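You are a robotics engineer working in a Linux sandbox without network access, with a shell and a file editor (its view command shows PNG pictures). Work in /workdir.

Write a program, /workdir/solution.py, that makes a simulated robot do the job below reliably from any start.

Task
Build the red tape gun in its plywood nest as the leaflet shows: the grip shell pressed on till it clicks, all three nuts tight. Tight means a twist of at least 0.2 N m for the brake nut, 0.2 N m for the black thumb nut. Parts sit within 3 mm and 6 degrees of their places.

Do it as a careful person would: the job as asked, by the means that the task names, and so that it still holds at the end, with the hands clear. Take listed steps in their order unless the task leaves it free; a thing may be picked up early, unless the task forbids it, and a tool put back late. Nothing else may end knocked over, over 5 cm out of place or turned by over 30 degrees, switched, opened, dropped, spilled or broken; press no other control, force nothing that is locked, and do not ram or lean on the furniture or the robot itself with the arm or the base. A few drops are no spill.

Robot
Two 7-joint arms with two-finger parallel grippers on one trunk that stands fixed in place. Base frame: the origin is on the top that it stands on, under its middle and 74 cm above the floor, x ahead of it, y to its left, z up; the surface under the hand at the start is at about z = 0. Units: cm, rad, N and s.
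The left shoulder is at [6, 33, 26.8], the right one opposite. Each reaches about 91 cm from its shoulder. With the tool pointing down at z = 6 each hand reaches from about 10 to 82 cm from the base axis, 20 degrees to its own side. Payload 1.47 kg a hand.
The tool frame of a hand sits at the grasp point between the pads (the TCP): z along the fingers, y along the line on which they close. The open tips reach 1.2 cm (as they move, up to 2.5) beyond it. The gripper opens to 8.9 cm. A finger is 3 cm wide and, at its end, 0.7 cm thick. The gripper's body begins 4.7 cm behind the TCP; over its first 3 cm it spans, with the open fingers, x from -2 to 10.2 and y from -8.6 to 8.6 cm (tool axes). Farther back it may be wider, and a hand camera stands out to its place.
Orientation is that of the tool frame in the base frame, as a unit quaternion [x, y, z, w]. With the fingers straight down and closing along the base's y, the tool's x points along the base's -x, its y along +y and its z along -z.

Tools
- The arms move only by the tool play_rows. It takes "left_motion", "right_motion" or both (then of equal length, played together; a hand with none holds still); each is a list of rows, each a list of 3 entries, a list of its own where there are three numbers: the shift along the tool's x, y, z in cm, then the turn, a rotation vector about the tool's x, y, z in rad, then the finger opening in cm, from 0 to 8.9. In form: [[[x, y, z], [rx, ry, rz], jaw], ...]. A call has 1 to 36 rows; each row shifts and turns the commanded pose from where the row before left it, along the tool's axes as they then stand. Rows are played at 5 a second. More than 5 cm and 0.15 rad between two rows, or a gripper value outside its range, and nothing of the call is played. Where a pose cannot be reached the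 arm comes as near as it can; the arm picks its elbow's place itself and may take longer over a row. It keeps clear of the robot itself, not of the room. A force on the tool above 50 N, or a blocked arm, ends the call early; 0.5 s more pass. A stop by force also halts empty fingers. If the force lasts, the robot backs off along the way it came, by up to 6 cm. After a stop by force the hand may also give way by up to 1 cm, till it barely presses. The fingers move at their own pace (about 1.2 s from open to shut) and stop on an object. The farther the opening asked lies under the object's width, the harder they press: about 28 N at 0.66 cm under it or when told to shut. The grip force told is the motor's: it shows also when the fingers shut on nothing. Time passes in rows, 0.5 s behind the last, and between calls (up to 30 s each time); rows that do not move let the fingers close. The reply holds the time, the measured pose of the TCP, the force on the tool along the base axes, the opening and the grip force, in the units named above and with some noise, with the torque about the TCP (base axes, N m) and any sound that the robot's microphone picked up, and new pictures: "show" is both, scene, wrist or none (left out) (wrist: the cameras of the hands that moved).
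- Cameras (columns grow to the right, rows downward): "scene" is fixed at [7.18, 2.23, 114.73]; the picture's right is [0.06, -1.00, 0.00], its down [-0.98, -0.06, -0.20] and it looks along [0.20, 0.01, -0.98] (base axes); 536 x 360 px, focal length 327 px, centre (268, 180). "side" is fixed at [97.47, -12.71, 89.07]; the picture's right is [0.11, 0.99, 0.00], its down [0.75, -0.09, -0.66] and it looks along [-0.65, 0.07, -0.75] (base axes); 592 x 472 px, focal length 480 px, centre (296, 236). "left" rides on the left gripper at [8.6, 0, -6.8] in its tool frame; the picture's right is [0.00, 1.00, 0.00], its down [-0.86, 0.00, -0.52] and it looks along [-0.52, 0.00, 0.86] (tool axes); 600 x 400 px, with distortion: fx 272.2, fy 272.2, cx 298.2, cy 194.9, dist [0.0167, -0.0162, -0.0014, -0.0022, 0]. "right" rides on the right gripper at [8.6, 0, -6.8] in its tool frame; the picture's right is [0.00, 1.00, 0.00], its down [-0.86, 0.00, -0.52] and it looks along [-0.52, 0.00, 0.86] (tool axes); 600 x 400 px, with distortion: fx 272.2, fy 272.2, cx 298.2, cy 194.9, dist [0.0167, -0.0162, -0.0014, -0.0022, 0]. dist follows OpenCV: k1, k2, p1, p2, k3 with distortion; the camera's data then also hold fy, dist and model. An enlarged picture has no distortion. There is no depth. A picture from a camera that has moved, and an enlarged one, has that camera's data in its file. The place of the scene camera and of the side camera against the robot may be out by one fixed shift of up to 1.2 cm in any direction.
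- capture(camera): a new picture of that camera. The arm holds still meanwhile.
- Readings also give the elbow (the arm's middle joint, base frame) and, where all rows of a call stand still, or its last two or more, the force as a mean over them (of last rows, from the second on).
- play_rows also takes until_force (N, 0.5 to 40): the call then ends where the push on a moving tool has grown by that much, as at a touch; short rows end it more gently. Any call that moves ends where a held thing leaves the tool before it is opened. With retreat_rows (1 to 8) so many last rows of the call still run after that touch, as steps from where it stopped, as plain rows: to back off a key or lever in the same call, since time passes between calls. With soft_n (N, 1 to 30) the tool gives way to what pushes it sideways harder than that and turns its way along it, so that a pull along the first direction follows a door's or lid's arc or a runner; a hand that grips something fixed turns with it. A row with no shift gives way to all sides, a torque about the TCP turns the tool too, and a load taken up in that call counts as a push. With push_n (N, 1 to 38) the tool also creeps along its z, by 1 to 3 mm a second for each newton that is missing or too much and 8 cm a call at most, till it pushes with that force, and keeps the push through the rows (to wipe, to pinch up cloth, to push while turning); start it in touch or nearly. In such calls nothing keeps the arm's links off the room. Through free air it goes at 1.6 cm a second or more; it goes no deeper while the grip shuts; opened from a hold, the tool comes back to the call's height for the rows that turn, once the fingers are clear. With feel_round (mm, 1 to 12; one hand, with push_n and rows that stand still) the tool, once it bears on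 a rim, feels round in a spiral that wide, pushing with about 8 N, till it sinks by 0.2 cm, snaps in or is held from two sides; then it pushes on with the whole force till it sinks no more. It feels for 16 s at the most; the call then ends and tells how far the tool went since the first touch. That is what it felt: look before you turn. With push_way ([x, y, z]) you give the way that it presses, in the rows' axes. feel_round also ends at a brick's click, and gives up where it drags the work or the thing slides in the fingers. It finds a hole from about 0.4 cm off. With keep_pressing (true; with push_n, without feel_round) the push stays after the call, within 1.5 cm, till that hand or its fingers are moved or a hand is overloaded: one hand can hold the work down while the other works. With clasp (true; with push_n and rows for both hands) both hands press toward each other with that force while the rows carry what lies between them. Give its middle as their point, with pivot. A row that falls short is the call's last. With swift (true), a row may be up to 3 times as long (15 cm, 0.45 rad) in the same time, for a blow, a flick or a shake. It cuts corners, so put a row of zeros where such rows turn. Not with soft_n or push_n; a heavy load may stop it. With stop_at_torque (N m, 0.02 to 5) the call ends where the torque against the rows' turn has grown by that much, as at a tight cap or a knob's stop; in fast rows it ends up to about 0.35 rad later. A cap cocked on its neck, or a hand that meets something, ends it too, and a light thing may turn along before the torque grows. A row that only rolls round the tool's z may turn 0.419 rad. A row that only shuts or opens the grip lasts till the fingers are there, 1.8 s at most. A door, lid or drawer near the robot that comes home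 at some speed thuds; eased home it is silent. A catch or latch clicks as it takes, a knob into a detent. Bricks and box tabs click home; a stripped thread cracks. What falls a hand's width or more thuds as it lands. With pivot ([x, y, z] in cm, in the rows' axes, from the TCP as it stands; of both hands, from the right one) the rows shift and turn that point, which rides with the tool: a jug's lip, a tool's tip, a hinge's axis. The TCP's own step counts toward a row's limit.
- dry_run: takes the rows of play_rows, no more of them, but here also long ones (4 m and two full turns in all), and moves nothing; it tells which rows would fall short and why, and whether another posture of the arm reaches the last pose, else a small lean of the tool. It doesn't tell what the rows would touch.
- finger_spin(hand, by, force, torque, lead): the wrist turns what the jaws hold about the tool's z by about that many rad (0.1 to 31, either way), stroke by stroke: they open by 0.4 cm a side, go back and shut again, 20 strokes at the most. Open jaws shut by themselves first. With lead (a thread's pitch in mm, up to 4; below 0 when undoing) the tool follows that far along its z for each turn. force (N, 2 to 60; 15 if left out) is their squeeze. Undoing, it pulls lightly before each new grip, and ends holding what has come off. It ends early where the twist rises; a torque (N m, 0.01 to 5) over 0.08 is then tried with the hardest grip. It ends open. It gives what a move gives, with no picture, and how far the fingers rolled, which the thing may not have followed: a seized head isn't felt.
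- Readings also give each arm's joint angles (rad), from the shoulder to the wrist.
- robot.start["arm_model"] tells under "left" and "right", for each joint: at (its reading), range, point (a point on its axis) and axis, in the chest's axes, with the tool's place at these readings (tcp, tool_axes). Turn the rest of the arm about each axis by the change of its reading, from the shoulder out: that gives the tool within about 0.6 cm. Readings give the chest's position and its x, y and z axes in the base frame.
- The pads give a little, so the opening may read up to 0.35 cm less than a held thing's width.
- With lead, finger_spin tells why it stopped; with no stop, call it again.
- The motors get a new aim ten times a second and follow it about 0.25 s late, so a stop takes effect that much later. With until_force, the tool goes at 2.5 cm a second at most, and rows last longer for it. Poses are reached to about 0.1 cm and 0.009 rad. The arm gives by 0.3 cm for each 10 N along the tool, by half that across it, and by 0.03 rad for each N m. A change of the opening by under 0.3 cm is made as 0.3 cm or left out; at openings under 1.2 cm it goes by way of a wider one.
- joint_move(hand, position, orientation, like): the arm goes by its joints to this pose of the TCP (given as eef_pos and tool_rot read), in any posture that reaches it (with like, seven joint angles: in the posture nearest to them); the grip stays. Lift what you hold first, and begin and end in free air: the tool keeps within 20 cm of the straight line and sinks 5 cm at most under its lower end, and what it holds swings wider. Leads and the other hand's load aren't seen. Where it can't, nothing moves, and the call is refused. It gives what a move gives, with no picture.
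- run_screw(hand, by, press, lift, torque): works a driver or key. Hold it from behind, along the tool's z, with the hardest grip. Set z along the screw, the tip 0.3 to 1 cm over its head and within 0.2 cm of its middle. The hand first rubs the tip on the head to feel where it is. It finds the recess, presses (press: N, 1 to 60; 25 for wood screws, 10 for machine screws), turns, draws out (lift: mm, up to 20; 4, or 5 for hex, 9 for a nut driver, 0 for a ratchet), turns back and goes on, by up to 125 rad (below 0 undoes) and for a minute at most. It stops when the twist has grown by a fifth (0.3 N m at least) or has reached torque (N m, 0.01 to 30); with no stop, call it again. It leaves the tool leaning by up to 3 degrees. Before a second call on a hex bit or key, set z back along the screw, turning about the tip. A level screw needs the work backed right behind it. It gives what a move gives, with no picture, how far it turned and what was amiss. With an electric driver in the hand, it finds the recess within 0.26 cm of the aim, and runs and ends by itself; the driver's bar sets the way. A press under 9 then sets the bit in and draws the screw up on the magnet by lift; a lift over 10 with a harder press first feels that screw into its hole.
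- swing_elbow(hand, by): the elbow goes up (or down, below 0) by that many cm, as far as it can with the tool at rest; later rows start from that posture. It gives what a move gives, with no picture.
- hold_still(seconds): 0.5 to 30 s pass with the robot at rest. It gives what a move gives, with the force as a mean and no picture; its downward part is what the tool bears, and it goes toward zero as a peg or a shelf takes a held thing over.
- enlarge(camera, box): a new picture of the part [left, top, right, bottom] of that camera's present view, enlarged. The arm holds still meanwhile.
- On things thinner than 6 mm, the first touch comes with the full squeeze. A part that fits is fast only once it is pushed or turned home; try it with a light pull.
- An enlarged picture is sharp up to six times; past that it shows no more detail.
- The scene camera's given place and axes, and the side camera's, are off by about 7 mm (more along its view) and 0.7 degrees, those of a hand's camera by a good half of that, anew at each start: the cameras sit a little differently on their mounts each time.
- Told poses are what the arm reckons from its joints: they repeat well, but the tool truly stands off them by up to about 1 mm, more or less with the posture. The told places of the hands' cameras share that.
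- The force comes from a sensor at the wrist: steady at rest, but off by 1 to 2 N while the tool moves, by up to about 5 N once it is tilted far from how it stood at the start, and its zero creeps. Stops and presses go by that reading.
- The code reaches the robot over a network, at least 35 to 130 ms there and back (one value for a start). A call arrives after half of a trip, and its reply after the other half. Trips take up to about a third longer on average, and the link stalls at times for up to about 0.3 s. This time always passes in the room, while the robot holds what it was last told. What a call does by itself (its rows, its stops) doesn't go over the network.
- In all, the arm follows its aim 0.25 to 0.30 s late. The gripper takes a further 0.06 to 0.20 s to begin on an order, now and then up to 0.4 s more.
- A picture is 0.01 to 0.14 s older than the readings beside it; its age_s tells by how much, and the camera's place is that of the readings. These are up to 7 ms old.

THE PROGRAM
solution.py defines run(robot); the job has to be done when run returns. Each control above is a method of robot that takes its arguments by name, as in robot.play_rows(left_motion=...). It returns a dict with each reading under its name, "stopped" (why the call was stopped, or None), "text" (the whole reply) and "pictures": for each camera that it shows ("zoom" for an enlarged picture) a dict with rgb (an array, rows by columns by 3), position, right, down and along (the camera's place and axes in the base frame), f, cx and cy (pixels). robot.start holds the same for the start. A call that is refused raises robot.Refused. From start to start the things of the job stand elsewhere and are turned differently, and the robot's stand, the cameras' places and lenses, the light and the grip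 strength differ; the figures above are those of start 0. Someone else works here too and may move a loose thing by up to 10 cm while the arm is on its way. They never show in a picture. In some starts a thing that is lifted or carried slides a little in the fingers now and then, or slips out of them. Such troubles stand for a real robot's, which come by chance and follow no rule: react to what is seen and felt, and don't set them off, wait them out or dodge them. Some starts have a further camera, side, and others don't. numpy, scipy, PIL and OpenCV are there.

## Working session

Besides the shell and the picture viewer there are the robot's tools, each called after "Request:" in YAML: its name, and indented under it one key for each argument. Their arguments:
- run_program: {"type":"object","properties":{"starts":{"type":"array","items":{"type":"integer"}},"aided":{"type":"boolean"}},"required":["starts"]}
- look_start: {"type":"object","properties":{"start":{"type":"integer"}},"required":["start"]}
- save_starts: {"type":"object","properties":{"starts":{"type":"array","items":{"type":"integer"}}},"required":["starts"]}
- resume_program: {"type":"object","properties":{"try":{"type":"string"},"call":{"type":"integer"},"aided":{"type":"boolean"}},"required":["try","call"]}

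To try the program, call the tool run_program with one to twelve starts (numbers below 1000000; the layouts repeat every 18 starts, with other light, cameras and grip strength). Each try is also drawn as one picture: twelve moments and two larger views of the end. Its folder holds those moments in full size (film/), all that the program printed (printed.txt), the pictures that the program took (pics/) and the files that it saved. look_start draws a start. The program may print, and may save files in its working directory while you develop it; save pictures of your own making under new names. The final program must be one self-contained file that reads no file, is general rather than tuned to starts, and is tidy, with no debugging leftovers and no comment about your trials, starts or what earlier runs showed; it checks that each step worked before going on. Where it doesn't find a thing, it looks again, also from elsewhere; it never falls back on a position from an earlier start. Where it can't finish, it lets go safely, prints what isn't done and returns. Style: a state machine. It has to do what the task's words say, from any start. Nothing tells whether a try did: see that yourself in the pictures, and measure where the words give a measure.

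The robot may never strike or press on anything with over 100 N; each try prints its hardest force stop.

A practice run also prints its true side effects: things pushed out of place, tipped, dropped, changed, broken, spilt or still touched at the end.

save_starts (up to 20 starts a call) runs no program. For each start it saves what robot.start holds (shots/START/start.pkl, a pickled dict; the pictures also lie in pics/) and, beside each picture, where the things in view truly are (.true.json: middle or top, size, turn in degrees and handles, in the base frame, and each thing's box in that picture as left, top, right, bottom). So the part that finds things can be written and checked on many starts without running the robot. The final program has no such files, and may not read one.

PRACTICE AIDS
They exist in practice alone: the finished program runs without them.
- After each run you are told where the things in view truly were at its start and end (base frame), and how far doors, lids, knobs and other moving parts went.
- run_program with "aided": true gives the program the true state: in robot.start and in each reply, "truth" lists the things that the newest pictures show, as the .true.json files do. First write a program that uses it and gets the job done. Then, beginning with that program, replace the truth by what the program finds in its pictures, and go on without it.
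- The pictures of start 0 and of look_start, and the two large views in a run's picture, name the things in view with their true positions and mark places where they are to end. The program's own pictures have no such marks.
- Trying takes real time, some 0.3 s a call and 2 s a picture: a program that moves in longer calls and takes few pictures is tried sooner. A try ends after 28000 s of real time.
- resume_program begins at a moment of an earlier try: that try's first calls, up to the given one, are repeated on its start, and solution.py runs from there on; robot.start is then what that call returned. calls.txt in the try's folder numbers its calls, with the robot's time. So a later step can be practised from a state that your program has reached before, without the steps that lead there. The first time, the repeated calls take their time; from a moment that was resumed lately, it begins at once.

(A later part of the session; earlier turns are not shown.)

```bash
cd /workdir; cat dev/src/40_arm.py dev/src/50_bench.py
```

```text
# ---------------------------------------------------------------- the arms

OPEN = 8.9
CAMERA_MOUNT = shift(8.66, 0.0, -6.77) @ turn(y=-0.5436) @ turn(z=math.pi / 2)
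ROWS_PER_CALL = 36
WIND_OFFSET = 0.25
SHOULDER_HEIGHT, UPPER_ARM, FOREARM, WRIST_OFFSET, WRIST_SPAN = 26.8, 29.8, 35.1, 7.6, 24.5
FOREARM_CRANK, LEAST_BEND = 0.22, 0.25


class Trouble(Exception):
    """Something did not go as planned; the text says what."""


def fingertip(opening):
    """How far the tips reach beyond the TCP."""
    return float(np.interp(opening, (0.0, 2.6, 3.6, 5.0, 7.0, OPEN), (2.5, 2.52, 2.46, 2.31, 1.89, 1.23)))


@functools.lru_cache(maxsize=None)
def gripper(opening, with_camera=True):
    """The gripper at this opening, in the tool's axes."""
    tip, half, shape = fingertip(opening), opening / 2, Shape()
    finger = ((1.5, 0.0, 0.7, 4.0, 0.0), (0.9, 0.7, 1.25, 4.0, 0.85), (1.5, 0.1, 1.5, 5.2, 3.8),
              (1.1, 0.5, 4.15, 10.0, 5.2))
    for side, (wide, inner, outer, back, front) in itertools.product((-1, 1), finger):
        outline = rectangle(-wide, wide, *sorted((side * (half + inner), side * (half + outer))))
        shape.block(outline, tip - back, tip - front)
    shape.block(rectangle(-2.4, 2.4, -5.0, 5.0), -8.0, -4.4)
    if with_camera:
        shape.block(rectangle(2.0, 11.5, -2.3, 2.3), -12.0, -5.6).block(rectangle(-5.6, 4.0, -5.0, 5.0), -17.0, -7.8)
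    return Kind("gripper", shape)


def pointing_down(position, toward):
    """The tool pose with the fingers straight down and the camera on the side of the heading toward."""
    return shift(*position) @ turn(z=toward) @ turn(x=math.pi)


def backed_off(tool, by):
    """The tool's pose drawn up as steeply as the pads can slide off what lies between them."""
    return shift(*(by * unit(UP - tool[2, 1] * tool[:3, 1]))) @ tool


class Arm:
    """One arm with its gripper and its camera."""

    def __init__(self, robot, hand):
        self.robot, self.hand = robot, hand
        self.side = 1 if hand == "left" else -1
        self.shoulder = np.array([6.0, 33.0 * self.side])
        self.lens = robot.start["pictures"][hand]
        self.mount = CAMERA_MOUNT
        self.calibrated = False
        self.jaw = OPEN
        self.load, self.hold = None, None
        self.heard, self.way_back = "", []
        self.read(robot.start)

    def read(self, reply):
        rotation = Rotation.from_quat(reply[f"{self.hand}_tool_rot"]).as_matrix()
        self.tool = self.aim = pose(rotation, reply[f"{self.hand}_eef_pos"])
        self.heard += str(reply.get("heard", ""))
        self.width = reply[f"{self.hand}_gripper_width"]
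        self.force = np.array(reply[f"{self.hand}_force"])
        *_, roll, bend, self.wrist_joint = reply[f"{self.hand}_joint angles"]
        self.is_flipped = abs(roll) > math.pi / 2 and bend < 0.0
        self.wind_offset = WIND_OFFSET + math.pi * self.is_flipped
        self.elbow_height = reply[f"{self.hand}_elbow"][2]
        if self.load:
            self.load.where = self.tool @ self.hold
        return reply

    def polar(self, tool):
        """A pose as radius and bearing from the shoulder, height, and the angle of the last joint."""
        x, y = tool[:2, 3] - self.shoulder
        bearing = math.atan2(y, x)
        wind = wrap(self.side * (heading(tool) - bearing) + self.wind_offset)
        return np.array([math.hypot(x, y), bearing, tool[2, 3], wind])

    def discomfort(self, tool):
        """How far a pose has the wrist from where it suits the arm: 0 there, and 1 at about the limit of its reach."""
        wrist = place(tool, (0.0, 0.0, -WRIST_SPAN))
        span = np.linalg.norm(wrist - (*self.shoulder, SHOULDER_HEIGHT))
        from_other = np.linalg.norm(wrist[:2] - self.shoulder * [1, -1])
        return max(0.0, (25.0 - span) / 5.0, (span - 64.0) / 7.0, (22.0 - from_other) / 3.5)

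    def bend(self, tool):
        """About the angle of the sixth joint: where that goes through zero, the wrist may flip over."""
        wrist = place(tool, (0.0, 0.0, -WRIST_SPAN)) - (*self.shoulder, SHOULDER_HEIGHT)
        slope = math.atan2(tool[2, 2], tool[:2, 2] @ unit(wrist[:2]))
        out, up = np.linalg.norm(wrist[:2]) + WRIST_OFFSET * math.sin(slope), wrist[2] - WRIST_OFFSET * math.cos(slope)
        span = max(FOREARM - UPPER_ARM, math.hypot(out, up))
        cosine = (FOREARM ** 2 + span ** 2 - UPPER_ARM ** 2) / (2 * FOREARM * span)
        return math.atan2(up, out) - math.acos(min(1.0, cosine)) - FOREARM_CRANK - slope

    def eased(self, tool):
        """The pose with only as much of its tilt as leaves the wrist bent."""
        tools = [blend(tool, pointing_down(tool[:3, 3], heading(tool)), share) for share in np.linspace(0, 1, 6)]
        return next((tool for tool in tools if self.bend(tool) > LEAST_BEND), tools[-1])

    def arc(self, target, height, inside=None):
        """Waypoints up to height, round the shoulder (by way of the radius inside) and down to target."""
        start, end = self.polar(self.tool), self.polar(target)
        start[3] = self.wrist_joint + wrap(start[3] - self.wrist_joint)
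        start[2], end[2] = max(start[2], height), max(end[2], height)
        tilts = [turn(z=-heading(tool)) @ pose(tool[:3, :3]) for tool in (self.tool, target)]
        count = math.ceil(max(1.0, abs(end[1] - start[1]) / 0.3, abs(end[3] - start[3]) / 0.8, 5 * bool(inside)))
        waypoints = []
        for share in np.linspace(0, 1, count + 1):
            radius, bearing, z, wind = start + share * (end - start)
            if inside and 0 < share < 1:
                radius = inside
            position = self.shoulder + radius * np.array([math.cos(bearing), math.sin(bearing)])
            yaw = bearing + self.side * (wind - self.wind_offset)
            waypoints.append(shift(*position, z) @ turn(z=yaw) @ blend(*tilts, share))
        return [waypoints[0], *map(self.eased, waypoints), waypoints[-1], target]

    def rows(self, poses):
        return [[place(inverse(a), b[:3, 3]).tolist(), rotation_between(a, b).tolist(), self.jaw]
                for a, b in zip([self.aim] + poses, poses)]

    def reaches(self, waypoints):
        """Whether a dry run, in rows as fine as one call takes, gets through the waypoints."""
        paths = (in_steps([self.aim] + waypoints, 4.5 * scale, 0.14 * scale) for scale in (1.0, 1.5, 2.2, 3.3, 5.0))
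        poses = next((path for path in paths if len(path) <= ROWS_PER_CALL), waypoints)
        try:
            reply = self.robot.dry_run(**{f"{self.hand}_motion": self.rows(poses)})
        except self.robot.Refused:
            return False
        return not any("fall short" in key for key in reply)

    def play(self, poses, **options):
        """One row to each pose; gives why the call ended early, if it did.

        Rows are relative to the arm's aim, which is not told. It is kept here, and drawn toward the measured
        pose while nothing pushes the hand off it.
        """
        rows = {f"{self.hand}_motion": self.rows(poses)}
        reply = self.read(self.robot.play_rows(**rows, show="none", **options))
        stopped = reply["stopped"] or next((f"{key}: {reply[key]}" for key in reply if "out of reach" in key), None)
        if not stopped and np.linalg.norm(self.force) > 3.0:
            self.aim = poses[-1]
        elif not stopped and distance(self.tool, poses[-1]) < 0.2:
            self.aim = blend(poses[-1], self.tool, 0.3)
        return stopped

    def follow(self, waypoints, step=4.0, **options):
        """Move through the waypoints by at most step a row; gives why the move ended early, if it did."""
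        poses = in_steps([self.aim] + waypoints, step, 0.14)
        poses += poses[-1:]
        for first in range(0, len(poses), ROWS_PER_CALL):
            stopped = self.play(poses[first:first + ROWS_PER_CALL], **options)
            if stopped:
                return stopped
        return None

    def move(self, waypoints, step=4.0):
        """Follow waypoints on which nothing is expected to be in the way."""
        stopped = self.follow(waypoints, step)
        if stopped:
            raise Trouble(f"the {self.hand} arm was stopped on its way: {stopped}")

    def feel_for_hole(self, width):
        """Press the held part down lightly and feel round, width (mm) wide, till it sinks."""
        self.play([self.aim] * 2, push_n=5.0, feel_round=width, push_way=(-self.tool[2, :3]).tolist())
        self.aim = self.tool

    def rise(self, height):
        self.move([backed_off(self.tool, height)], step=1.5)

    def raise_elbow(self):
        if self.elbow_height < 54.0:
            self.read(self.robot.swing_elbow(hand=self.hand, by=56.0 - self.elbow_height))

    def unflip(self, tool):
        """Go to a pose in free air by the joints, which sets the wrist right."""
        _, bearing, _, _ = self.polar(tool)
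        like = [-self.side * bearing, -0.15, 0.0, 1.8, 0.0, 1.5, wrap(self.side * (heading(tool) - bearing))]
        orientation = Rotation.from_matrix(tool[:3, :3]).as_quat().tolist()
        self.read(self.robot.joint_move(hand=self.hand, position=tool[:3, 3].tolist(), orientation=orientation,
                                        like=like))

    def set_jaw(self, opening):
        self.jaw = float(np.clip(opening, 0.0, OPEN))
        self.play([self.aim] * 2)

    def picture(self, points):
        """An enlarged picture that takes in the points."""
        local = place(inverse(self.tool @ self.mount), points)
        pixels = [self.lens["cx"], self.lens["cy"]] + self.lens["f"] * local[:, :2] / np.maximum(local[:, 2:], 1.0)
        size = np.array(self.lens["rgb"].shape[1::-1], float)
        low, high = np.clip(pixels.min(0), 0, size), np.clip(pixels.max(0), 0, size)
        half = size / 2 * np.clip(((high - low) / size).max(), 1 / 6, 0.999)
        middle = np.clip((low + high) / 2, half, size - half)
        box = np.r_[middle - half, middle + half]
        return self.robot.enlarge(camera=self.hand, box=box.tolist())["pictures"]["zoom"]


# ---------------------------------------------------------------- the bench: known things, and moves among them

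CRUISE_HEIGHT, HIGH_HEIGHT, CARRY_CLEARANCE = 18.0, 36.0, SPINDLE_TOP + 1.5
FOREARM_RADIUS, FOOT_RADIUS = 5.5, 6.4
RESTS = ((44.0, 1.2, HIGH_HEIGHT), (44.0, 0.9, HIGH_HEIGHT), (36.0, 0.6, HIGH_HEIGHT), (46.0, 1.2, 22.0))


def robot_stand():
    """The camera pole and the feet of the arms."""
    pole = Kind("pole", Shape(1.0).block(ring((0, 0), 5.3), 0.0, 6.0).block(ring((0, 0), 2.3, 8), 6.0, 60.0))
    foot = Kind("arm foot", Shape(1.0).block(ring((0, 0), FOOT_RADIUS), 0.0, 30.0))
    return [Thing(pole, pose()), Thing(foot, shift(6.0, 33.0)), Thing(foot, shift(6.0, -33.0))]


class Bench:
    def __init__(self, robot):
        self.robot, self.arms = robot, [Arm(robot, hand) for hand in ("left", "right")]
        self.stand = robot_stand()
        self.things, self.zones = list(self.stand), []
        self.working = None

    @property
    def obstacles(self):
        return self.things + self.zones

    def clearance(self, mover, skip=()):
        """No more than the least gap between a thing and the others."""
        least, back = math.inf, inverse(mover.where)
        for thing in self.obstacles:
            apart = np.linalg.norm(thing.centre - mover.centre) - thing.kind.radius - mover.kind.radius
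            if thing not in skip and apart < 2.0:
                relative, own, other = back @ thing.where, mover.kind.shape, thing.kind.shape
                least = min(least, own.gap(place(relative, other.skin)).min(),
                            other.gap(place(inverse(relative), own.corners)).min())
        return least

    def room(self, arm, tool, opening, skip=()):
        """The least gap between the things and the hand or the forearm, with the tool at this pose."""
        inward = unit(np.r_[arm.shoulder - tool[:2, 3], 0.0])
        wrist = place(tool, (0.0, 0.0, -WRIST_SPAN))
        joints = np.array([place(tool, (0.0, 0.0, -19.0))] + [wrist + span * inward for span in (0, 7, 14)])
        forearm = min((thing.kind.shape.gap(place(inverse(thing.where), joints)).min()
                       for thing in self.obstacles if thing not in self.stand), default=math.inf)
        hand = Thing(gripper(round(opening, 1)), tool)
        return min(forearm - FOREARM_RADIUS, hand.corners[:, 2].min(), self.clearance(hand, (arm.load, *skip)))

    def is_free(self, arm, waypoints):
        for tool in in_steps(waypoints, 3.0, 0.3):
            if self.room(arm, tool, arm.jaw) < 1.0:
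                return False
            if arm.load and self.clearance(Thing(arm.load.kind, tool @ arm.hold), (arm.load,)) < 0.8:
                return False
        return True

    def route(self, arm, target, then=()):
        """Waypoints to target that keep clear of everything and from where the poses then are in reach."""
        ways = [(CRUISE_HEIGHT, None), (CRUISE_HEIGHT, 30.0), (CRUISE_HEIGHT, 42.0), (HIGH_HEIGHT, None)]
        if arm.load:
            ways.insert(0, (CARRY_CLEARANCE + arm.tool[2, 3] - arm.load.corners[:, 2].min(), None))
        for height, inside in ways:
            waypoints = arm.arc(target, height, inside)
            if self.is_free(arm, waypoints[:-1]) and arm.reaches(waypoints + list(then)):
                return waypoints
        return None

    def travel(self, arm, target, then=()):
        """Go to target if there is a way, and from there to the poses then."""
        self.call_on(arm)
        if arm.is_flipped and not arm.load:
            with contextlib.suppress(Trouble, self.robot.Refused):
                self.park(arm)
        waypoints = self.route(arm, target, then)
        if waypoints is None:
            return False
        arm.way_back = waypoints[-2::-1]
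        stopped = arm.follow(waypoints, step=3.0 if arm.load else 4.5)
        if stopped and "out of reach" not in stopped:
            raise Trouble(f"the {arm.hand} arm was stopped on its way: {stopped}")
        if stopped:
            self.step_out(arm)
        return not stopped

    def park(self, arm):
        """Take an arm high up and out to its own side."""
        for attempt, (radius, bearing, height) in enumerate(2 * RESTS):
            if attempt == len(RESTS) and arm.way_back:
                arm.follow([shift(z=max(0.0, CRUISE_HEIGHT - tool[2, 3])) @ tool for tool in arm.way_back])
            bearing *= arm.side
            position = arm.shoulder + radius * np.array([math.cos(bearing), math.sin(bearing)])
            rest = pointing_down((*position, height), bearing - 1.6 * arm.side)
            waypoints = self.route(arm, rest)
            if waypoints and not arm.follow(waypoints, step=4.5):
                arm.way_back = []
                if arm.is_flipped:
                    arm.unflip(shift(z=HIGH_HEIGHT - height) @ rest)
                return arm.raise_elbow()
        raise Trouble(f"the {arm.hand} arm found no way to its rest")

    def step_out(self, arm):
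        """Take a hand that is close to one of the shoulders away from it, at its present height."""
        for foot in self.stand[1:]:
            away = (arm.tool[:3, 3] - foot.centre) * [1, 1, 0]
            tool = shift(*(6.0 * unit(away))) @ arm.tool
            if np.linalg.norm(away) < 23.0 and self.is_free(arm, [arm.tool, tool]):
                arm.follow([tool], step=1.5)

    def call_on(self, arm):
        """Make room for an arm to work."""
        if self.working is not arm:
            self.park(next(other for other in self.arms if other is not arm))
            self.working = arm

    def by_nearness(self, *points):
        """The arms, the one first that has the points in easier reach."""
        def effort(arm):
            radii = [np.linalg.norm(point[:2] - arm.shoulder) for point in points]
            return max(max(radius - 45.0, 2 * (30.0 - radius)) for radius in radii) - 6.0 * (arm is self.working)
        return sorted(self.arms, key=effort)

    def view(self, arm, points):
        """A view of the points from where the arm is."""
        hand = Thing(gripper(round(arm.width, 1), with_camera=False), arm.tool)
        return View(arm.picture(points), arm.tool @ arm.mount, hand, self.things)

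    def look(self, arm, points, height, toward, best_slant=0.38):
        """A view of the points from about the heading toward, with the TCP height above them, or None."""
        middle, options = points.mean(0), []
        marks = np.vstack([points, middle]) + 2.5 * UP
        others = [thing for thing in self.things if thing.kind.radius > 12.0 and thing.kind is not FRAME]
        for slant, aside in itertools.product((0.38, 0.52, 0.66), np.arange(-6, 6) * FULL_TURN / 12):
            way = np.array([math.cos(toward + aside), math.sin(toward + aside), 0.0])
            offset = (height - arm.mount[2, 3]) * math.tan(slant) - arm.mount[0, 3]
            tool = pointing_down(middle + height * UP + offset * way, toward + aside)
            radius, _, _, wind = arm.polar(tool)
            hidden = 1.0 - in_sight(marks, place(tool, arm.mount[:3, 3]), others).mean()
            is_crowded = np.linalg.norm(tool[:2, 3] - arm.shoulder * [1, -1]) < 20.0
            if 14.0 < radius < 76.0 and abs(wind) < 2.9 and not is_crowded:
                stretch = max(0.0, 24.0 - radius, radius - 66.0) / 5
                options.append((abs(aside) + 3 * abs(slant - best_slant) + 3 * hidden + stretch, tool))
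        options = (tool for _, tool in sorted(options, key=lambda option: option[0])
                   if self.room(arm, tool, arm.jaw) > 1.5)
        for tool in itertools.islice(options, 5):
            if self.travel(arm, tool):
                return self.view(arm, points)
        return None

    def look_with_either(self, points, height, toward, best_slant=0.38):
        for arm in self.by_nearness(points.mean(0)):
            view = self.look(arm, points, height, toward, best_slant)
            if view:
                return [view]
        return []

    def free_spots(self, arms, area, radius, near):
        """Spots on the table with room for a thing of this radius, the handiest for all these arms first."""
        xs, ys = (np.arange(low, high, 3.0) for low, high in zip(*area))
        spots = np.array([(x, y, 0.5) for x in xs for y in ys])
        gaps = np.min([thing.kind.shape.gap(place(inverse(thing.where), spots)) for thing in self.obstacles], axis=0)
        costs = np.max([np.abs(np.linalg.norm(spots[:, :2] - arm.shoulder, axis=1) - 42.0) for arm in arms], axis=0)
        costs += 0.3 * np.linalg.norm(spots - near, axis=1) - 2.0 * np.minimum(gaps, radius + 7.0)
        return [spots[index] * [1, 1, 0] for index in np.argsort(costs) if gaps[index] > radius + 2.0]
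```

```bash
cd /workdir; cat dev/src/55_grasp.py dev/src/60_finder.py
```

```text
# ---------------------------------------------------------------- where the hand takes a part, and where it lets go

SLOPES = ((0.0,), (0.3, -0.3), (0.8, -0.8), (0.6, -0.6), (1.0, -1.0))
STEEPEST = 1.02
RELEASE_PLAY = 0.7
THIN, THIN_MARGIN = 0.5, -0.1
MOST_DROP, MOST_DROP_ON_TABLE = 2.4, 0.5
STANDS, RIGHTS_ITSELF, LIES_ON_SIDE, LIES_ANYHOW = range(4)
HAND_ATTITUDES = np.array([(turn(x=roll) @ turn(y=pitch) @ UPSIDE_DOWN)[:3, :3] for roll in np.linspace(-0.8, 0.8, 17)
                           for pitch in np.linspace(-1.01, 1.01, 35)])


@dataclass
class Pick:
    """A grip, tilted about the pads' line and set aside along their width; hold is the part's pose in the tool."""
    grip: Grip
    tilt: float
    aside: float
    tool: np.ndarray
    hold: np.ndarray

    @property
    def opening(self):
        return min(OPEN, self.grip.width + self.grip.play)

    @property
    def overlap(self):
        """How long a stretch of the part both pads bear on."""
        line = np.outer(np.arange(*self.grip.bearing, 0.02), UP)
        points = place(self.hold @ self.grip.axes, [line + (side * self.grip.stagger, 0, 0) for side in (-0.5, 0.5)])
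        behind_tips = fingertip(self.grip.width) - points[..., 2]
        return 0.02 * ((np.abs(points[..., 0]) < 1.4) & (behind_tips > 0.1) & (behind_tips < 3.6)).sum(1).min()


@dataclass
class Landing:
    """A part's pose at rest, and how far above it the fingers have to let go."""
    where: np.ndarray
    drop: float


def grasp_of(grip, tilt=0.0, aside=0.0):
    """The tool's pose in the part's axes."""
    return grip.axes @ turn(y=tilt) @ shift(aside, 0.0, grip.depth - fingertip(grip.width))


def is_likely_in_reach(arm, tool):
    """Whether the arm can be expected to take a pose; it keeps off its feet as if the fingers were wide open."""
    if math.pi - lean(tool) > STEEPEST or abs(arm.polar(tool)[3]) > 2.85 or arm.discomfort(tool) > 1.0:
        return False
    hand = place(tool, gripper(OPEN).shape.skin)[:, :2]
    return all(np.linalg.norm(hand - arm.shoulder * [1, side], axis=1).min() > FOOT_RADIUS + 0.3 for side in (1, -1))


def least_lift(bench, arm, tool, opening, margin, most, skip=()):
    """How far the hand has to stay above this pose to keep the margin there and on its way up, or None."""
    lift = 0.0
    while lift <= most:
        short = margin - bench.room(arm, backed_off(tool, lift), opening, skip)
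        if short <= 0.0:
            above = (bench.room(arm, backed_off(tool, lift + rise), opening, skip) for rise in (1.0, 2.5, 5.0, 9.0))
            return lift if all(room >= margin for room in above) else None
        lift += max(0.04, short)
    return None


def strain(bench, arm, tool, opening, skip=()):
    """What speaks against a pose of the hand: a wound-up or straight wrist, a hard reach, and things close by."""
    tight = 0.6 - min(0.6, bench.room(arm, backed_off(tool, 0.6), opening, skip))
    wrist = 0.15 * arm.polar(tool)[3] ** 2 + 4.0 * max(0.0, LEAST_BEND - arm.bend(tool))
    return wrist + 3.5 * arm.discomfort(tool) + 6.0 * tight


def plan_pick(bench, arm, part, where, grip, tilt, aside, margin=0.12):
    """The pick of a part at where that is as deep as the things round it allow; None if that is too shallow.

    A thin part needs the tips right down on what it lies on.
    """
    tool = where @ grasp_of(grip, tilt, aside)
    pick = Pick(grip, tilt, aside, tool, inverse(tool) @ where)
    if not is_likely_in_reach(arm, backed_off(tool, 1.0)):
        return None
    if np.ptp(grip.bearing) < THIN:
        margin = THIN_MARGIN
    most = part.corners[:, 2].max() - Thing(gripper(round(grip.width, 1)), tool).corners[:, 2].min()
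    for opening, skip in ((pick.opening, ()), (grip.width, (part,))):
        lift = least_lift(bench, arm, pick.tool, opening, margin, most, skip)
        if lift is None:
            return None
        pick.tool, most = backed_off(pick.tool, lift), most - lift
    pick.hold = inverse(pick.tool) @ where
    return pick if pick.overlap >= min(0.5, 0.5 * np.ptp(grip.bearing)) else None


def picks(bench, arm, part, slopes):
    """The ways in which the arm might take a part with the fingers at one of these slopes, the best first."""
    kind, options = part.kind, []
    poses = [part.where]
    if not kind.period and 0.05 < lean(part.where) < 3.0:
        poses = [part.where @ turn(z=math.atan2(part.where[2, 1], part.where[2, 0]))]
    if kind.two_way:
        poses.append(poses[0] @ shift(*kind.middle) @ turn(x=math.pi) @ shift(*-kind.middle))
        poses = [where for where in poses if lean(where) < 2.2]
    for where, grip in itertools.product(poses, kind.grips):
        ups = (where @ grip.axes)[2, :3]
        if abs(ups[1]) > 0.55 or ups[2] > grip.most_upward:
            continue
        for slope, share in itertools.product(slopes, (0.0, 0.5, -0.5, 1.0, -1.0) if grip.slack else (0.0,)):
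            pick = plan_pick(bench, arm, part, where, grip, math.atan2(-ups[0], -ups[2]) + slope, share * grip.slack)
            if pick:
                cost = strain(bench, arm, pick.tool, pick.opening, (part,)) + 0.3 * grip.width + 3 * abs(ups[1])
                cost += 1.5 * abs(pick.aside) + 0.3 * np.linalg.norm((grip.axes[:3, 3] - kind.middle)[:2])
                options.append((cost - 2.0 * min(1.5, pick.overlap), pick))
    return [pick for _, pick in sorted(options, key=lambda option: option[0])]


def landings(bench, arm, part, grip, hold, rests, most_drop):
    """The rests in which the arm might leave a part that it holds in this way, the best first."""
    opening, options = min(OPEN, grip.width + RELEASE_PLAY), []
    for where in rests:
        tool = where @ inverse(hold)
        if is_likely_in_reach(arm, tool):
            drop = least_lift(bench, arm, tool, opening, 0.17, most_drop, (part,))
            if drop is not None:
                cost = drop + strain(bench, arm, backed_off(tool, drop), opening, (part,))
                options.append((cost, Landing(where, drop)))
    return [landing for _, landing in sorted(options, key=lambda option: option[0])]


def turned_alike(kind, where):
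    """The poses that look like this one."""
    period = kind.period if kind.period > 1.0 else FULL_TURN / 24
    return [where @ turn(z=angle) for angle in np.arange(0.0, FULL_TURN - 0.01, period)]


def table_rest(kind, grip, hold):
    """The best way to leave a part that is held in this way on the table: its grade, and the pose at the origin."""
    attitudes = np.array([np.eye(3), *(HAND_ATTITUDES @ hold[:3, :3])])
    ups = attitudes[:, 2]
    leans = np.arccos(np.clip(ups[:, 2], -1.0, 1.0))
    further = unit(ups * [1, 1, 0]) * np.sin(leans + 0.4)[:, None] + np.outer(np.cos(leans + 0.4), UP)
    heights, further_heights = (((kind.middle - kind.shape.corners) @ way.T).max(0) for way in (ups, further))
    hand = Thing(gripper(round(min(OPEN, grip.width + RELEASE_PLAY), 1)), inverse(hold))
    drops = np.maximum(0.0, 0.2 - heights - ((hand.corners - kind.middle) @ ups.T).min(0))
    grades = np.select([leans < 0.01, (leans < 1.25) & (further_heights > heights), np.abs(leans - math.pi / 2) < 0.3],
                       [STANDS, RIGHTS_ITSELF, LIES_ON_SIDE], LIES_ANYHOW)
    is_awkward = (drops > MOST_DROP_ON_TABLE) | (-ups @ hold[2, :3] < math.cos(STEEPEST))
    best = np.argmin(100 * is_awkward + 20 * grades + heights + drops)
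    return grades[best], kind.resting(attitudes[best])


def ledge_rests(bench, part, rest, ledge, outline, top):
    """The poses along the rim of a board in which a lying blade has its tail out over the edge."""
    for a, b in zip(outline, np.roll(outline, -1, 0)):
        edge = ledge.where @ shift(*a, top) @ turn(z=math.atan2(a[0] - b[0], b[1] - a[1]))
        for along in np.arange(3.0, np.linalg.norm(b - a) - 2.9, 2.5):
            where = edge @ shift(-2.0, along) @ turn(z=-heading(rest)) @ rest
            if bench.clearance(Thing(part.kind, shift(z=0.6) @ where), (part,)) > 0.4:
                yield where


def can_be_stood_up(bench, kind, where):
    """Whether one pick would do to get a part from this pose on to its foot."""
    return any(table_rest(kind, pick.grip, pick.hold)[0] == STANDS and arm.bend(pick.tool) > 0.0
               for arm in bench.arms for pick in picks(bench, arm, Thing(kind, where), SLOPES[2]))


# ---------------------------------------------------------------- finding things on the bench

IN_POCKET = (0.1, 0.1, 0.02, 0.002, 0.002, 0.008)
SURE, LIKELY, CONFIRMED = 0.55, 0.22, 0.78
DECKS = {BOARD: BOARD_TOP, NEST: NEST_TOP, PLATE: 0.3}
SEARCH_ORDER = (PLATE, ROLL, HUB, WIPER, PAD, BRAKE_NUT, WASHER, THUMB_NUT, THUMB_NUT, SHELL, SLEEVE, SLEEVE,
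                ROLLER, GUIDE, SPRING)


def patch(centre, half_x, half_y):
    return at_height(rectangle(-half_x, half_x, -half_y, half_y) + centre[:2], 0.0)


class Finder:
    def __init__(self, bench):
        self.bench = bench
        self.frame = self.nest = self.board = None
        self.loose, self.rounds = [], 0

    @property
    def area(self):
        """Two corners of the part of the table that belongs to this job."""
        middle = self.frame.centre[1]
        return (-6.0, middle - SIDEWAYS), (70.0, middle + SIDEWAYS)

    def add(self, kind, where):
        self.bench.things.append(Thing(kind, where))
        return self.bench.things[-1]

    def find_frame(self, attempt):
        for middle, toward in ((10.0, math.pi), (-25.0, math.pi), (45.0, math.pi), (10.0, 0.0)):
            views = self.bench.look_with_either(patch(np.array([32.0, middle]), 18.0, 42.0), 42.0,
                                                toward + 0.6 * attempt)
            trials = []
            for seed in seeds_for(FRAME, views, ((0.0, -80.0), (70.0, 80.0)), 5):
                _, where = best_pose(FRAME, shift(-5.5, -1.5), views, seed, 4.0, 0.5)
                trials.append(fit(FRAME, where, views, (1, 1, 0.02, 0.002, 0.002, 0.05), (0.5, 0.3, 0.2, 0.12)))
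            where, score = max(trials, key=lambda trial: trial[1], default=(None, 0.0))
            if score > 0.38:
                self.frame, self.nest = self.add(FRAME, where), self.add(NEST, where)
                self.bench.zones.append(Thing(NEXT_BENCH, shift(*self.frame.centre[:2])))
                return
        raise Trouble("the red frame was not found")

    def follow_frame(self, views):
        """Keep up with the frame as it slides in its pocket."""
        last = self.frame.where
        where, score = fit(FRAME, shift(*last[:2, 3]) @ turn(z=heading(last)), views, IN_POCKET, (0.12, 0.07, 0.04))
        if score > 0.2:
            self.frame.where = where

    def calibrate(self, arm, attempt):
        """Learn from the frame how the camera really sits on the hand."""
        stations = ((math.pi, 24.0, 0.38), (math.pi / 2, 26.0, 0.66), (0.0, 17.0, 0.38), (-math.pi / 2, 26.0, 0.66),
                    (math.pi, 13.0, 0.52))
        looks = (self.bench.look(arm, self.frame.corners, height, toward + 0.6 * attempt, slant)
                 for toward, height, slant in stations)
        views = list(filter(None, looks))
        if len(views) < 3:
            raise Trouble(f"the {arm.hand} camera got too few views of the frame")
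        mount, where, score = calibrate(views, self.frame.where, arm.mount)
        if score < 0.4:
            raise Trouble(f"the {arm.hand} camera's views of the frame do not agree")
        arm.mount, arm.calibrated = mount, True
        self.frame.where = self.nest.where = shift(*where[:2, 3]) @ turn(z=heading(where))

    def survey(self):
        """Views of the whole area, each spot from two sides; every further round takes other sides."""
        cells = []
        for across, (ahead, toward) in itertools.product((-32.0, 0.0, 32.0), ((8, 0.0), (32, math.pi), (56, math.pi))):
            centre = np.array([ahead, self.frame.centre[1] + across])
            outward = math.copysign(1.0, across + 1.0)
            second = {8: -outward, 32: 0.0, 56: 2.0 * outward}[ahead]
            arm = self.bench.by_nearness(np.maximum(centre, (20.0, -math.inf)))[0]
            cells += [(arm is not self.bench.working, arm, centre, side + 1.3 * self.rounds)
                      for side in (toward, second)]
        self.rounds += 1
        views = []
        for _, first, centre, toward in sorted(cells, key=lambda cell: cell[0]):
            arms = sorted(self.bench.arms, key=lambda arm: arm is not first)
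            tries = (self.bench.look(arm, patch(centre, 13.0, 17.0), 32.0, toward) for arm in arms)
            views += itertools.islice(filter(None, tries), 1)
        return views

    def find_fixtures(self, views):
        """The leaflet and the peg board, which the arms have to keep clear of."""
        trials, rest = [], LEAFLET.resting(ON_SIDE)
        for across in (-12.0, 0.0, 12.0):
            seed = place(self.frame.where, (30.0, 6.8 + across, 0.0))
            yaws = heading(self.frame.where) + np.arange(-0.3, 0.31, 0.04)
            _, where = best_pose(LEAFLET, rest, views, seed, 8.0, 0.7, yaws)
            trials.append(fit(LEAFLET, where, views, (1, 1, 0.05, 0.01, 0.01, 0.05), (0.8, 0.5, 0.3, 0.2, 0.1)))
        leaflet, leaflet_score = max(trials, key=lambda trial: trial[1])
        if leaflet_score < 0.4:
            raise Trouble("the leaflet was not found")
        leaflet = self.add(LEAFLET, leaflet)
        trials = []
        for seed in seeds_for(BOARD, views, self.area, 4):
            near = [view for view in views if view.contains(view.project(seed), -50)]
            _, where = best_pose(BOARD, BOARD.resting(), near, seed, 5.0, 0.7)
            trials += [fit(BOARD, where @ turn(z=angle), near, STANDING, (0.6, 0.4, 0.2, 0.1, 0.07))
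                       for angle in (0.0, math.pi)]
        board, board_score = max(trials, key=lambda trial: trial[1], default=(None, 0.0))
        if board_score < 0.4:
            self.bench.things.remove(leaflet)
            raise Trouble("the peg board was not found")
        self.board = self.add(BOARD, board)

    def rests_at(self, kind, seed, attitudes):
        """The ways in which a kind can rest near seed: on the table, on something flat or on what it comes on."""
        floors = {0.0, kind.perch}
        for thing in self.bench.things:
            top = thing.where[2, 3] + DECKS.get(thing.kind, math.inf)
            if top < SPINDLE_TOP and thing.kind.shape.gap(place(inverse(thing.where), [seed + top * UP]))[0] < 2.0:
                floors.add(round(top, 1))
        return [kind.resting(attitude, floor) for floor in sorted(floors) for attitude in attitudes]

    def is_vacant(self, kind, where):
        """Whether a thing's middle would be in the area and outside all known things; a peg may stand in its hole."""
        middle, (low, high) = place(where, [kind.middle]), self.area
        gaps = [thing.kind.shape.gap(place(inverse(thing.where), middle))[0] + 0.25 * (thing is self.board)
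                for thing in self.bench.things]
        return min(*gaps, *(middle[0, :2] - low), *(high - middle[0, :2])) > 0.0

    def match(self, kind, views, seed, attitudes, spread=0.6):
        score, where = find_at(kind, views, seed, self.rests_at(kind, seed, attitudes), spread)
        return (score, where) if score > 0.0 and self.is_vacant(kind, where) else (0.0, None)

    def confirm(self, kind, middle):
        """The score and the pose of a thing near middle, after a close look from several sides."""
        points, views = middle + np.vstack([np.eye(3), -np.eye(3)]) * (kind.radius + 1.5), []
        for toward in (math.pi, 1.0, -1.0):
            views += self.bench.look_with_either(points, 15.0, toward, 0.52)
        return self.identify(kind, middle, views)

    def identify(self, kind, middle, views):
        """The best fit of a kind in any attitude; an upright one is preferred if it is nearly as good."""
        trials = [self.match(kind, views, middle * [1, 1, 0], [attitude]) for attitude in (UPRIGHT, *kind.attitudes)]
        trials = sorted((trial for trial in trials if trial[0] > 0.0), key=lambda trial: -trial[0])
        for score, where in [fit_leaning(kind, where, views) for _, where in trials[:3]]:
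            if lean(where) > 0.05 and self.is_vacant(kind, where) and has_its_colour(kind, where, views):
                trials.append((score, where))
        return max(trials, key=lambda trial: trial[0] * (1.0 if lean(trial[1]) < 0.05 else 0.92), default=(0.0, None))

    def candidates(self, kind, views, area, is_disturbed):
        """Scores and poses of what might be a thing of the kind: upright, lying, and then anything that shows."""
        pedestals = itertools.product((-8.3, 8.3), (-5.9, 5.9)) if kind in (PAD, WASHER) else ()
        seeds = seeds_for(kind, views, area, 10)
        upright = [place(self.board.where, (x, y, 0.0)) for x, y in pedestals] + seeds
        for attitudes, spots in (((UPRIGHT,), upright), (kind.attitudes, seeds if is_disturbed else seeds[:4])):
            trials = []
            for spot in spots:
                trials.append(self.match(kind, views, spot, attitudes, 0.9 if is_disturbed else 0.6))
                if trials[-1][0] > SURE:
                    yield trials.pop()
            yield from sorted((trial for trial in trials if trial[0] > LIKELY), key=lambda trial: -trial[0])[:3]
        yield from ((0.0, shift(*seed) @ kind.resting()) for seed in seeds[:2])

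    def search(self, kind, views, area, is_disturbed=False):
        """The pose of one more part of a kind, or None; what is doubtful or has been disturbed gets a close look."""
        checked = []
        for score, where in self.candidates(kind, views, area, is_disturbed):
            middle = place(where, kind.middle)
            if score > SURE and lean(where) < 0.05 and not is_disturbed:
                return where
            if all(np.linalg.norm((middle - other)[:2]) > 1.5 for other in checked):
                checked.append(middle)
                score, where = self.confirm(kind, middle)
                if score > CONFIRMED * kind.clarity:
                    return where
        return None

    def missing(self):
        """The kinds of the parts that have not been found yet."""
        known = [thing.kind for thing in self.bench.things]
        return [kind for index, kind in enumerate(SEARCH_ORDER)
                if SEARCH_ORDER[:index].count(kind) >= known.count(kind)]

    def add_part(self, kind, where):
        self.loose.append(self.add(kind, where))
        if kind is PLATE and where[2, 3] > 0.5:
            self.add(PLATE_REST, shift(z=-PLATE.perch) @ where)
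        return self.loose[-1]

    def take_stock(self):
        """Survey the area for the fixtures and for all parts that are still missing."""
        views = self.survey()
        if not self.board:
            self.find_fixtures(views)
        for kind in self.missing():
            where = self.search(kind, views, self.area)
            if where is not None:
                self.add_part(kind, where)

    def find_again(self, part):
        """Find a part that is not where it was: round about there, or else anywhere; false if it does not show."""
        self.bench.things.remove(part)
        try:
            views = []
            for toward in (math.pi, 1.0, -1.0):
                views += self.bench.look_with_either(patch(part.centre, 14.0, 14.0), 26.0, toward)
            where = self.search(part.kind, views, (part.centre[:2] - 15.0, part.centre[:2] + 15.0), True)
            if where is None:
                where = self.search(part.kind, self.survey(), self.area, True)
        finally:
            self.bench.things.append(part)
        if where is not None:
            part.where = where
        return where is not None
```

```bash
cd /workdir; sed -n 1,290p dev/src/70_job.py
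```

```text
# ---------------------------------------------------------------- the job, as a state machine

HOVER = 7.0
MOST_TROUBLES, MOST_APPROACHES, MOST_REMEDIES = 8, 14, 3
IN_HAND = (0.12, 0.04, 0.04, 0.008, 0.02, 0.015)
SLID_IN_HAND = (0.6, 0.06, 0.6, 0.02, 0.25, 0.03)
ON_PIN = (0.08, 0.08, 0.3, 0.02, 0.02, 0.15)
SNAP_FORCE, NUDGE_FORCE, NUT_TORQUE = 46.0, 8.0, 0.32
THREAD_LENGTH = 0.55


@dataclass
class Step:
    """A part's seat in the frame's axes and the height of its underside when it first meets the frame.

    straddle is the opening at which the fingertips can press on the part; a nut has a pitch (mm).
    """
    kind: Kind
    seat: np.ndarray
    entry: float
    straddle: float = 0.0
    pitch: float = 0.0

    @property
    def height(self):
        return self.seat[2, 3]

    @property
    def is_fastened(self):
        return self.kind is SHELL or self.pitch > 0.0


def on_pins(pins, height):
    return shift(*pins[0], height) @ turn(z=math.atan2(*np.subtract(pins[1], pins[0])[::-1]))


STEPS = (
    Step(SHELL, shift(*GRIP_MIDDLE, GRIP_TOP + 0.05) @ turn(z=math.pi / 2), 3.5),
    Step(WIPER, on_pins(WIPER_PINS, NEST_TOP - 0.05), THIN_PIN_TOP),
    Step(GUIDE, on_pins(GUIDE_PINS, FRAME_TOP), THIN_PIN_TOP),
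    Step(ROLLER, shift(*ROLLER_PIN, FRAME_TOP), ROLLER_PIN_TOP, 1.2),
    *(Step(SLEEVE, shift(*post, FRAME_TOP), POST_TOP, 0.9) for post in POSTS),
    Step(PLATE, shift(*ROLLER_PIN, 6.4), POST_TOP, 1.5),
    *(Step(THUMB_NUT, shift(*post, 6.7), POST_TOP, pitch=1.0) for post in POSTS),
    Step(PAD, shift(*SPINDLE, FRAME_TOP), SPINDLE_TOP, 1.5),
    Step(HUB, shift(*SPINDLE, 1.6), SPINDLE_TOP, 1.3),
    Step(ROLL, shift(*SPINDLE, 1.75), 4.55),
    Step(SPRING, shift(*SPINDLE, 5.6), SPINDLE_TOP, 1.05),
    Step(WASHER, shift(*SPINDLE, 6.8), SPINDLE_TOP, 1.2),
    Step(BRAKE_NUT, shift(*SPINDLE, 7.2), SPINDLE_TOP, pitch=1.25),
)


def around(thing, margin):
    return np.vstack([thing.corners + margin * way for way in (*np.eye(3), *-np.eye(3))])


class Job:
    """Each state is a method that gives the next state.

    Once:      start, find_frame, calibrate, take_stock
    Each part: choose_part, (seek), approach, locate, grasp, (set_down), carry, align, engage, lower, let_go,
               inspect, (snap, tighten, loosen, nudge)
    Otherwise: recover, give_up, finish, report
    """

    def __init__(self, robot):
        self.robot, self.bench = robot, Bench(robot)
        self.finder = Finder(self.bench)
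        self.is_stocked, self.done, self.doubts = False, 0, []
        self.arm = self.pick = self.landing = self.after_grasp = None
        self.begin_step(None)

    def begin_step(self, part):
        self.part, self.failed_picks = part, []
        self.troubles = self.approaches = self.remedies = 0
        self.is_placed = self.is_fast = False

    @property
    def step(self):
        return STEPS[self.done]

    @property
    def frame(self):
        return self.finder.frame

    @property
    def seat(self):
        return self.frame.where @ self.landing.where

    # ---- getting to know the bench

    def start(self):
        for arm in self.bench.arms:
            arm.follow([shift(-3.0, 0.0, HIGH_HEIGHT - arm.tool[2, 3]) @ arm.tool])
        return self.find_frame

    def find_frame(self):
        self.finder.find_frame(self.troubles)
        return self.calibrate

    def calibrate(self):
        for arm in self.bench.by_nearness(self.frame.centre):
            if not arm.calibrated:
                self.finder.calibrate(arm, self.troubles)
        return self.take_stock

    def take_stock(self):
        self.finder.take_stock()
        if self.finder.missing() and self.finder.rounds < 3:
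            return self.take_stock
        self.is_stocked = True
        return self.choose_part

    # ---- fetching a part

    def choose_part(self):
        if self.done == len(STEPS):
            return self.finish
        self.begin_step(next((part for part in self.finder.loose if part.kind is self.step.kind), None))
        return self.approach if self.part else self.seek

    def seek(self):
        """Look for a part that is not where it was, or that has not shown yet."""
        finder, kind = self.finder, self.step.kind
        if not self.part:
            finder.take_stock()
            self.part = next((part for part in finder.loose if part.kind is kind), None)
        elif not finder.find_again(self.part):
            raise Trouble(f"the {kind.name} was not found again")
        if not self.part:
            raise Trouble(f"the {kind.name} was not found")
        self.is_placed = False
        return self.approach

    def fitters(self):
        """The arms that may put the part on: those that are neither folded up nor stretched out there, if any."""
        seat = self.frame.where @ self.step.seat
        arms = self.bench.by_nearness(seat[:, 3])
        return [arm for arm in arms if 24.0 < arm.polar(seat)[0] < 71.0] or arms

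    def seatings(self, arm, pick):
        is_fit = pick.grip.exact and arm in self.fitters()
        rests = turned_alike(self.step.kind, self.frame.where @ self.step.seat) if is_fit else ()
        return landings(self.bench, arm, self.part, pick.grip, pick.hold, rests, MOST_DROP)

    def plans(self):
        """Picks, each with its arm and the state to follow it: straight to the seat, or by way of the table."""
        part = self.part
        arms = self.bench.by_nearness(part.centre, self.frame.centre)
        options = functools.lru_cache(maxsize=None)(functools.partial(picks, self.bench, part=part))

        def leaves_it(grade):
            return lambda _, pick: table_rest(part.kind, pick.grip, pick.hold)[0] == grade

        stages = [(self.carry, self.seatings, SLOPES[:1]), (self.set_down, leaves_it(STANDS), SLOPES),
                  (self.carry, self.seatings, SLOPES[1:])]
        stages += [(self.set_down, leaves_it(grade), SLOPES) for grade in (RIGHTS_ITSELF, LIES_ON_SIDE, LIES_ANYHOW)]
        for state, suits, choices in stages:
            for slopes, arm in itertools.product(choices, arms):
                untried = (pick for pick in options(arm, slopes=slopes) if not self.has_failed(arm, pick))
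                for pick in itertools.islice((pick for pick in untried if suits(arm, pick)), 4):
                    yield arm, pick, state

    def has_failed(self, arm, pick):
        return any(taker is arm and distance(pick.tool, tool) < 0.4 and angle_between(pick.tool, tool) < 0.2
                   for taker, tool in self.failed_picks)

    def approach(self):
        self.approaches += 1
        if self.approaches > MOST_APPROACHES:
            return self.give_up
        for arm, pick, state in self.plans():
            self.bench.call_on(arm)
            arm.jaw = pick.opening
            self.failed_picks.append((arm, pick.tool))
            has_arrived = self.bench.travel(arm, backed_off(pick.tool, HOVER), [pick.tool])
            self.failed_picks.pop()
            if has_arrived:
                self.arm, self.pick, self.after_grasp, self.is_placed = arm, pick, state, False
                self.part.where = pick.tool @ pick.hold
                return self.locate
        self.failed_picks.clear()
        raise Trouble(f"no hand can take the {self.part.kind.name}")

    def clear_height(self):
        """How far above its grasp the hand's tips are clear of the part."""
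        tips = Thing(gripper(round(self.pick.opening, 1)), self.pick.tool).corners[:, 2].min()
        return self.part.corners[:, 2].max() + 1.0 - tips

    def locate(self):
        """Look at the part from the hover and again from just above it: it may have been moved."""
        arm, part = self.arm, self.part
        for is_near in (False, True):
            if is_near:
                arm.move([backed_off(self.pick.tool, self.clear_height())])
            view = self.bench.view(arm, around(part, 1.2))
            where, score = fit(part.kind, part.where, [view], STANDING, (0.3, 0.2, 0.1, 0.05, 0.03))
            if score < 0.5 * part.kind.clarity:
                return self.seek
            part.where, old = where, self.pick
            self.pick = plan_pick(self.bench, arm, part, where, old.grip, old.tilt, old.aside, margin=0.1)
            if not self.pick:
                self.pick = old
                self.failed_picks.append((arm, old.tool))
                return self.approach
        return self.grasp

    def check_grip(self):
        if not self.is_gripping():
            raise Trouble(f"the {self.part.kind.name} is not between the fingers")

    def is_gripping(self):
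        return -0.45 < self.arm.width - self.pick.grip.width < 0.25

    def grasp(self):
        arm, part, pick = self.arm, self.part, self.pick
        self.failed_picks.append((arm, pick.tool))
        arm.move([backed_off(pick.tool, self.clear_height() - 0.5)])
        arm.follow([pick.tool], step=0.4, until_force=5.0)
        missed = place(inverse(arm.tool), pick.tool[:3, 3])
        if np.linalg.norm(missed) > 0.3:
            raise Trouble(f"the fingers met something on their way to the {part.kind.name}")
        pick.hold = shift(missed[0], 0.0, missed[2]) @ pick.hold
        arm.set_jaw(0.0)
        self.check_grip()
        self.failed_picks.pop()
        arm.load, arm.hold, arm.heard = part, pick.hold, ""
        arm.rise(HOVER)
        return self.after_grasp

    def sight_load(self):
        """See how the part lies in the hand, where it may have slid; gives the view and whether it was seen."""
        self.check_grip()
        arm, part = self.arm, self.part
        view = self.bench.view(arm, np.vstack([around(part, 0.8), part.corners - 2.0 * UP]))
        expected = arm.tool @ self.pick.hold
        where, score = fit(part.kind, expected, [view], IN_HAND, (0.12, 0.07, 0.04, 0.025), arm.tool)
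        slid, better = fit(part.kind, expected, [view], SLID_IN_HAND, (0.4, 0.25, 0.12, 0.07, 0.04, 0.025), arm.tool)
        is_seen = max(score, better) > 0.4 * part.kind.clarity
        if is_seen and better > score + 0.08:
            where, self.pick.hold = slid, inverse(arm.tool) @ slid
        if is_seen:
            arm.hold, part.where = inverse(arm.tool) @ where, where
        return view, is_seen

    def release(self):
        self.arm.load = None
        self.arm.set_jaw(self.pick.grip.width + RELEASE_PLAY)
        self.arm.rise(HOVER)

    def landings_aside(self):
        """Where to leave the part: upright if the hold allows it, or else so that the next pick can stand it up."""
        bench, finder, arm, part, grip = self.bench, self.finder, self.arm, self.part, self.pick.grip
        handy = functools.partial(landings, bench, arm, part, grip, arm.hold, most_drop=MOST_DROP_ON_TABLE + 0.1)
        grade, rest = table_rest(part.kind, grip, arm.hold)
        (_, right), (_, left) = finder.area
        area = ((14.0, right + 6.0), (58.0, left - 6.0))
        radius = part.kind.radius * (1.0 if grade == STANDS else 1.4)
        takers = [arm] if arm in self.fitters() else [arm, self.fitters()[0]]
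        on_table = [[shift(*spot) @ turn(z=yaw) @ rest for yaw in np.arange(16) * FULL_TURN / 16]
                    for spot in bench.free_spots(takers, area, radius, self.frame.centre)[:12]]
        if grade == LIES_ON_SIDE:
            choices = on_table[:6:2]
            if part.kind in (WIPER, GUIDE):
                choices += [ledge_rests(bench, part, rest, finder.board, BOARD_OUTLINE, BOARD_TOP),
                            ledge_rests(bench, part, rest, finder.nest, NEST_OUTLINE, NEST_TOP)]
            for rests in choices:
                useful = (landing for landing in handy(rests) if can_be_stood_up(bench, part.kind, landing.where))
                yield from itertools.islice(useful, 3)
        for rests in on_table:
            yield from handy(rests)[:3]

    def put_aside(self):
        """Leave the part on a free spot; false if there is no way."""
        arm = self.arm
        self.sight_load()
        for landing in self.landings_aside():
            tool = backed_off(landing.where @ inverse(arm.hold), landing.drop)
            if self.bench.travel(arm, shift(z=1.5) @ tool, [tool]):
                arm.follow([shift(z=-0.1) @ tool], step=0.2, until_force=3.0)
                self.release()
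                self.part.where = landing.where
                return True
        return False

    def set_down(self):
        """Put the part down, to take it anew."""
```

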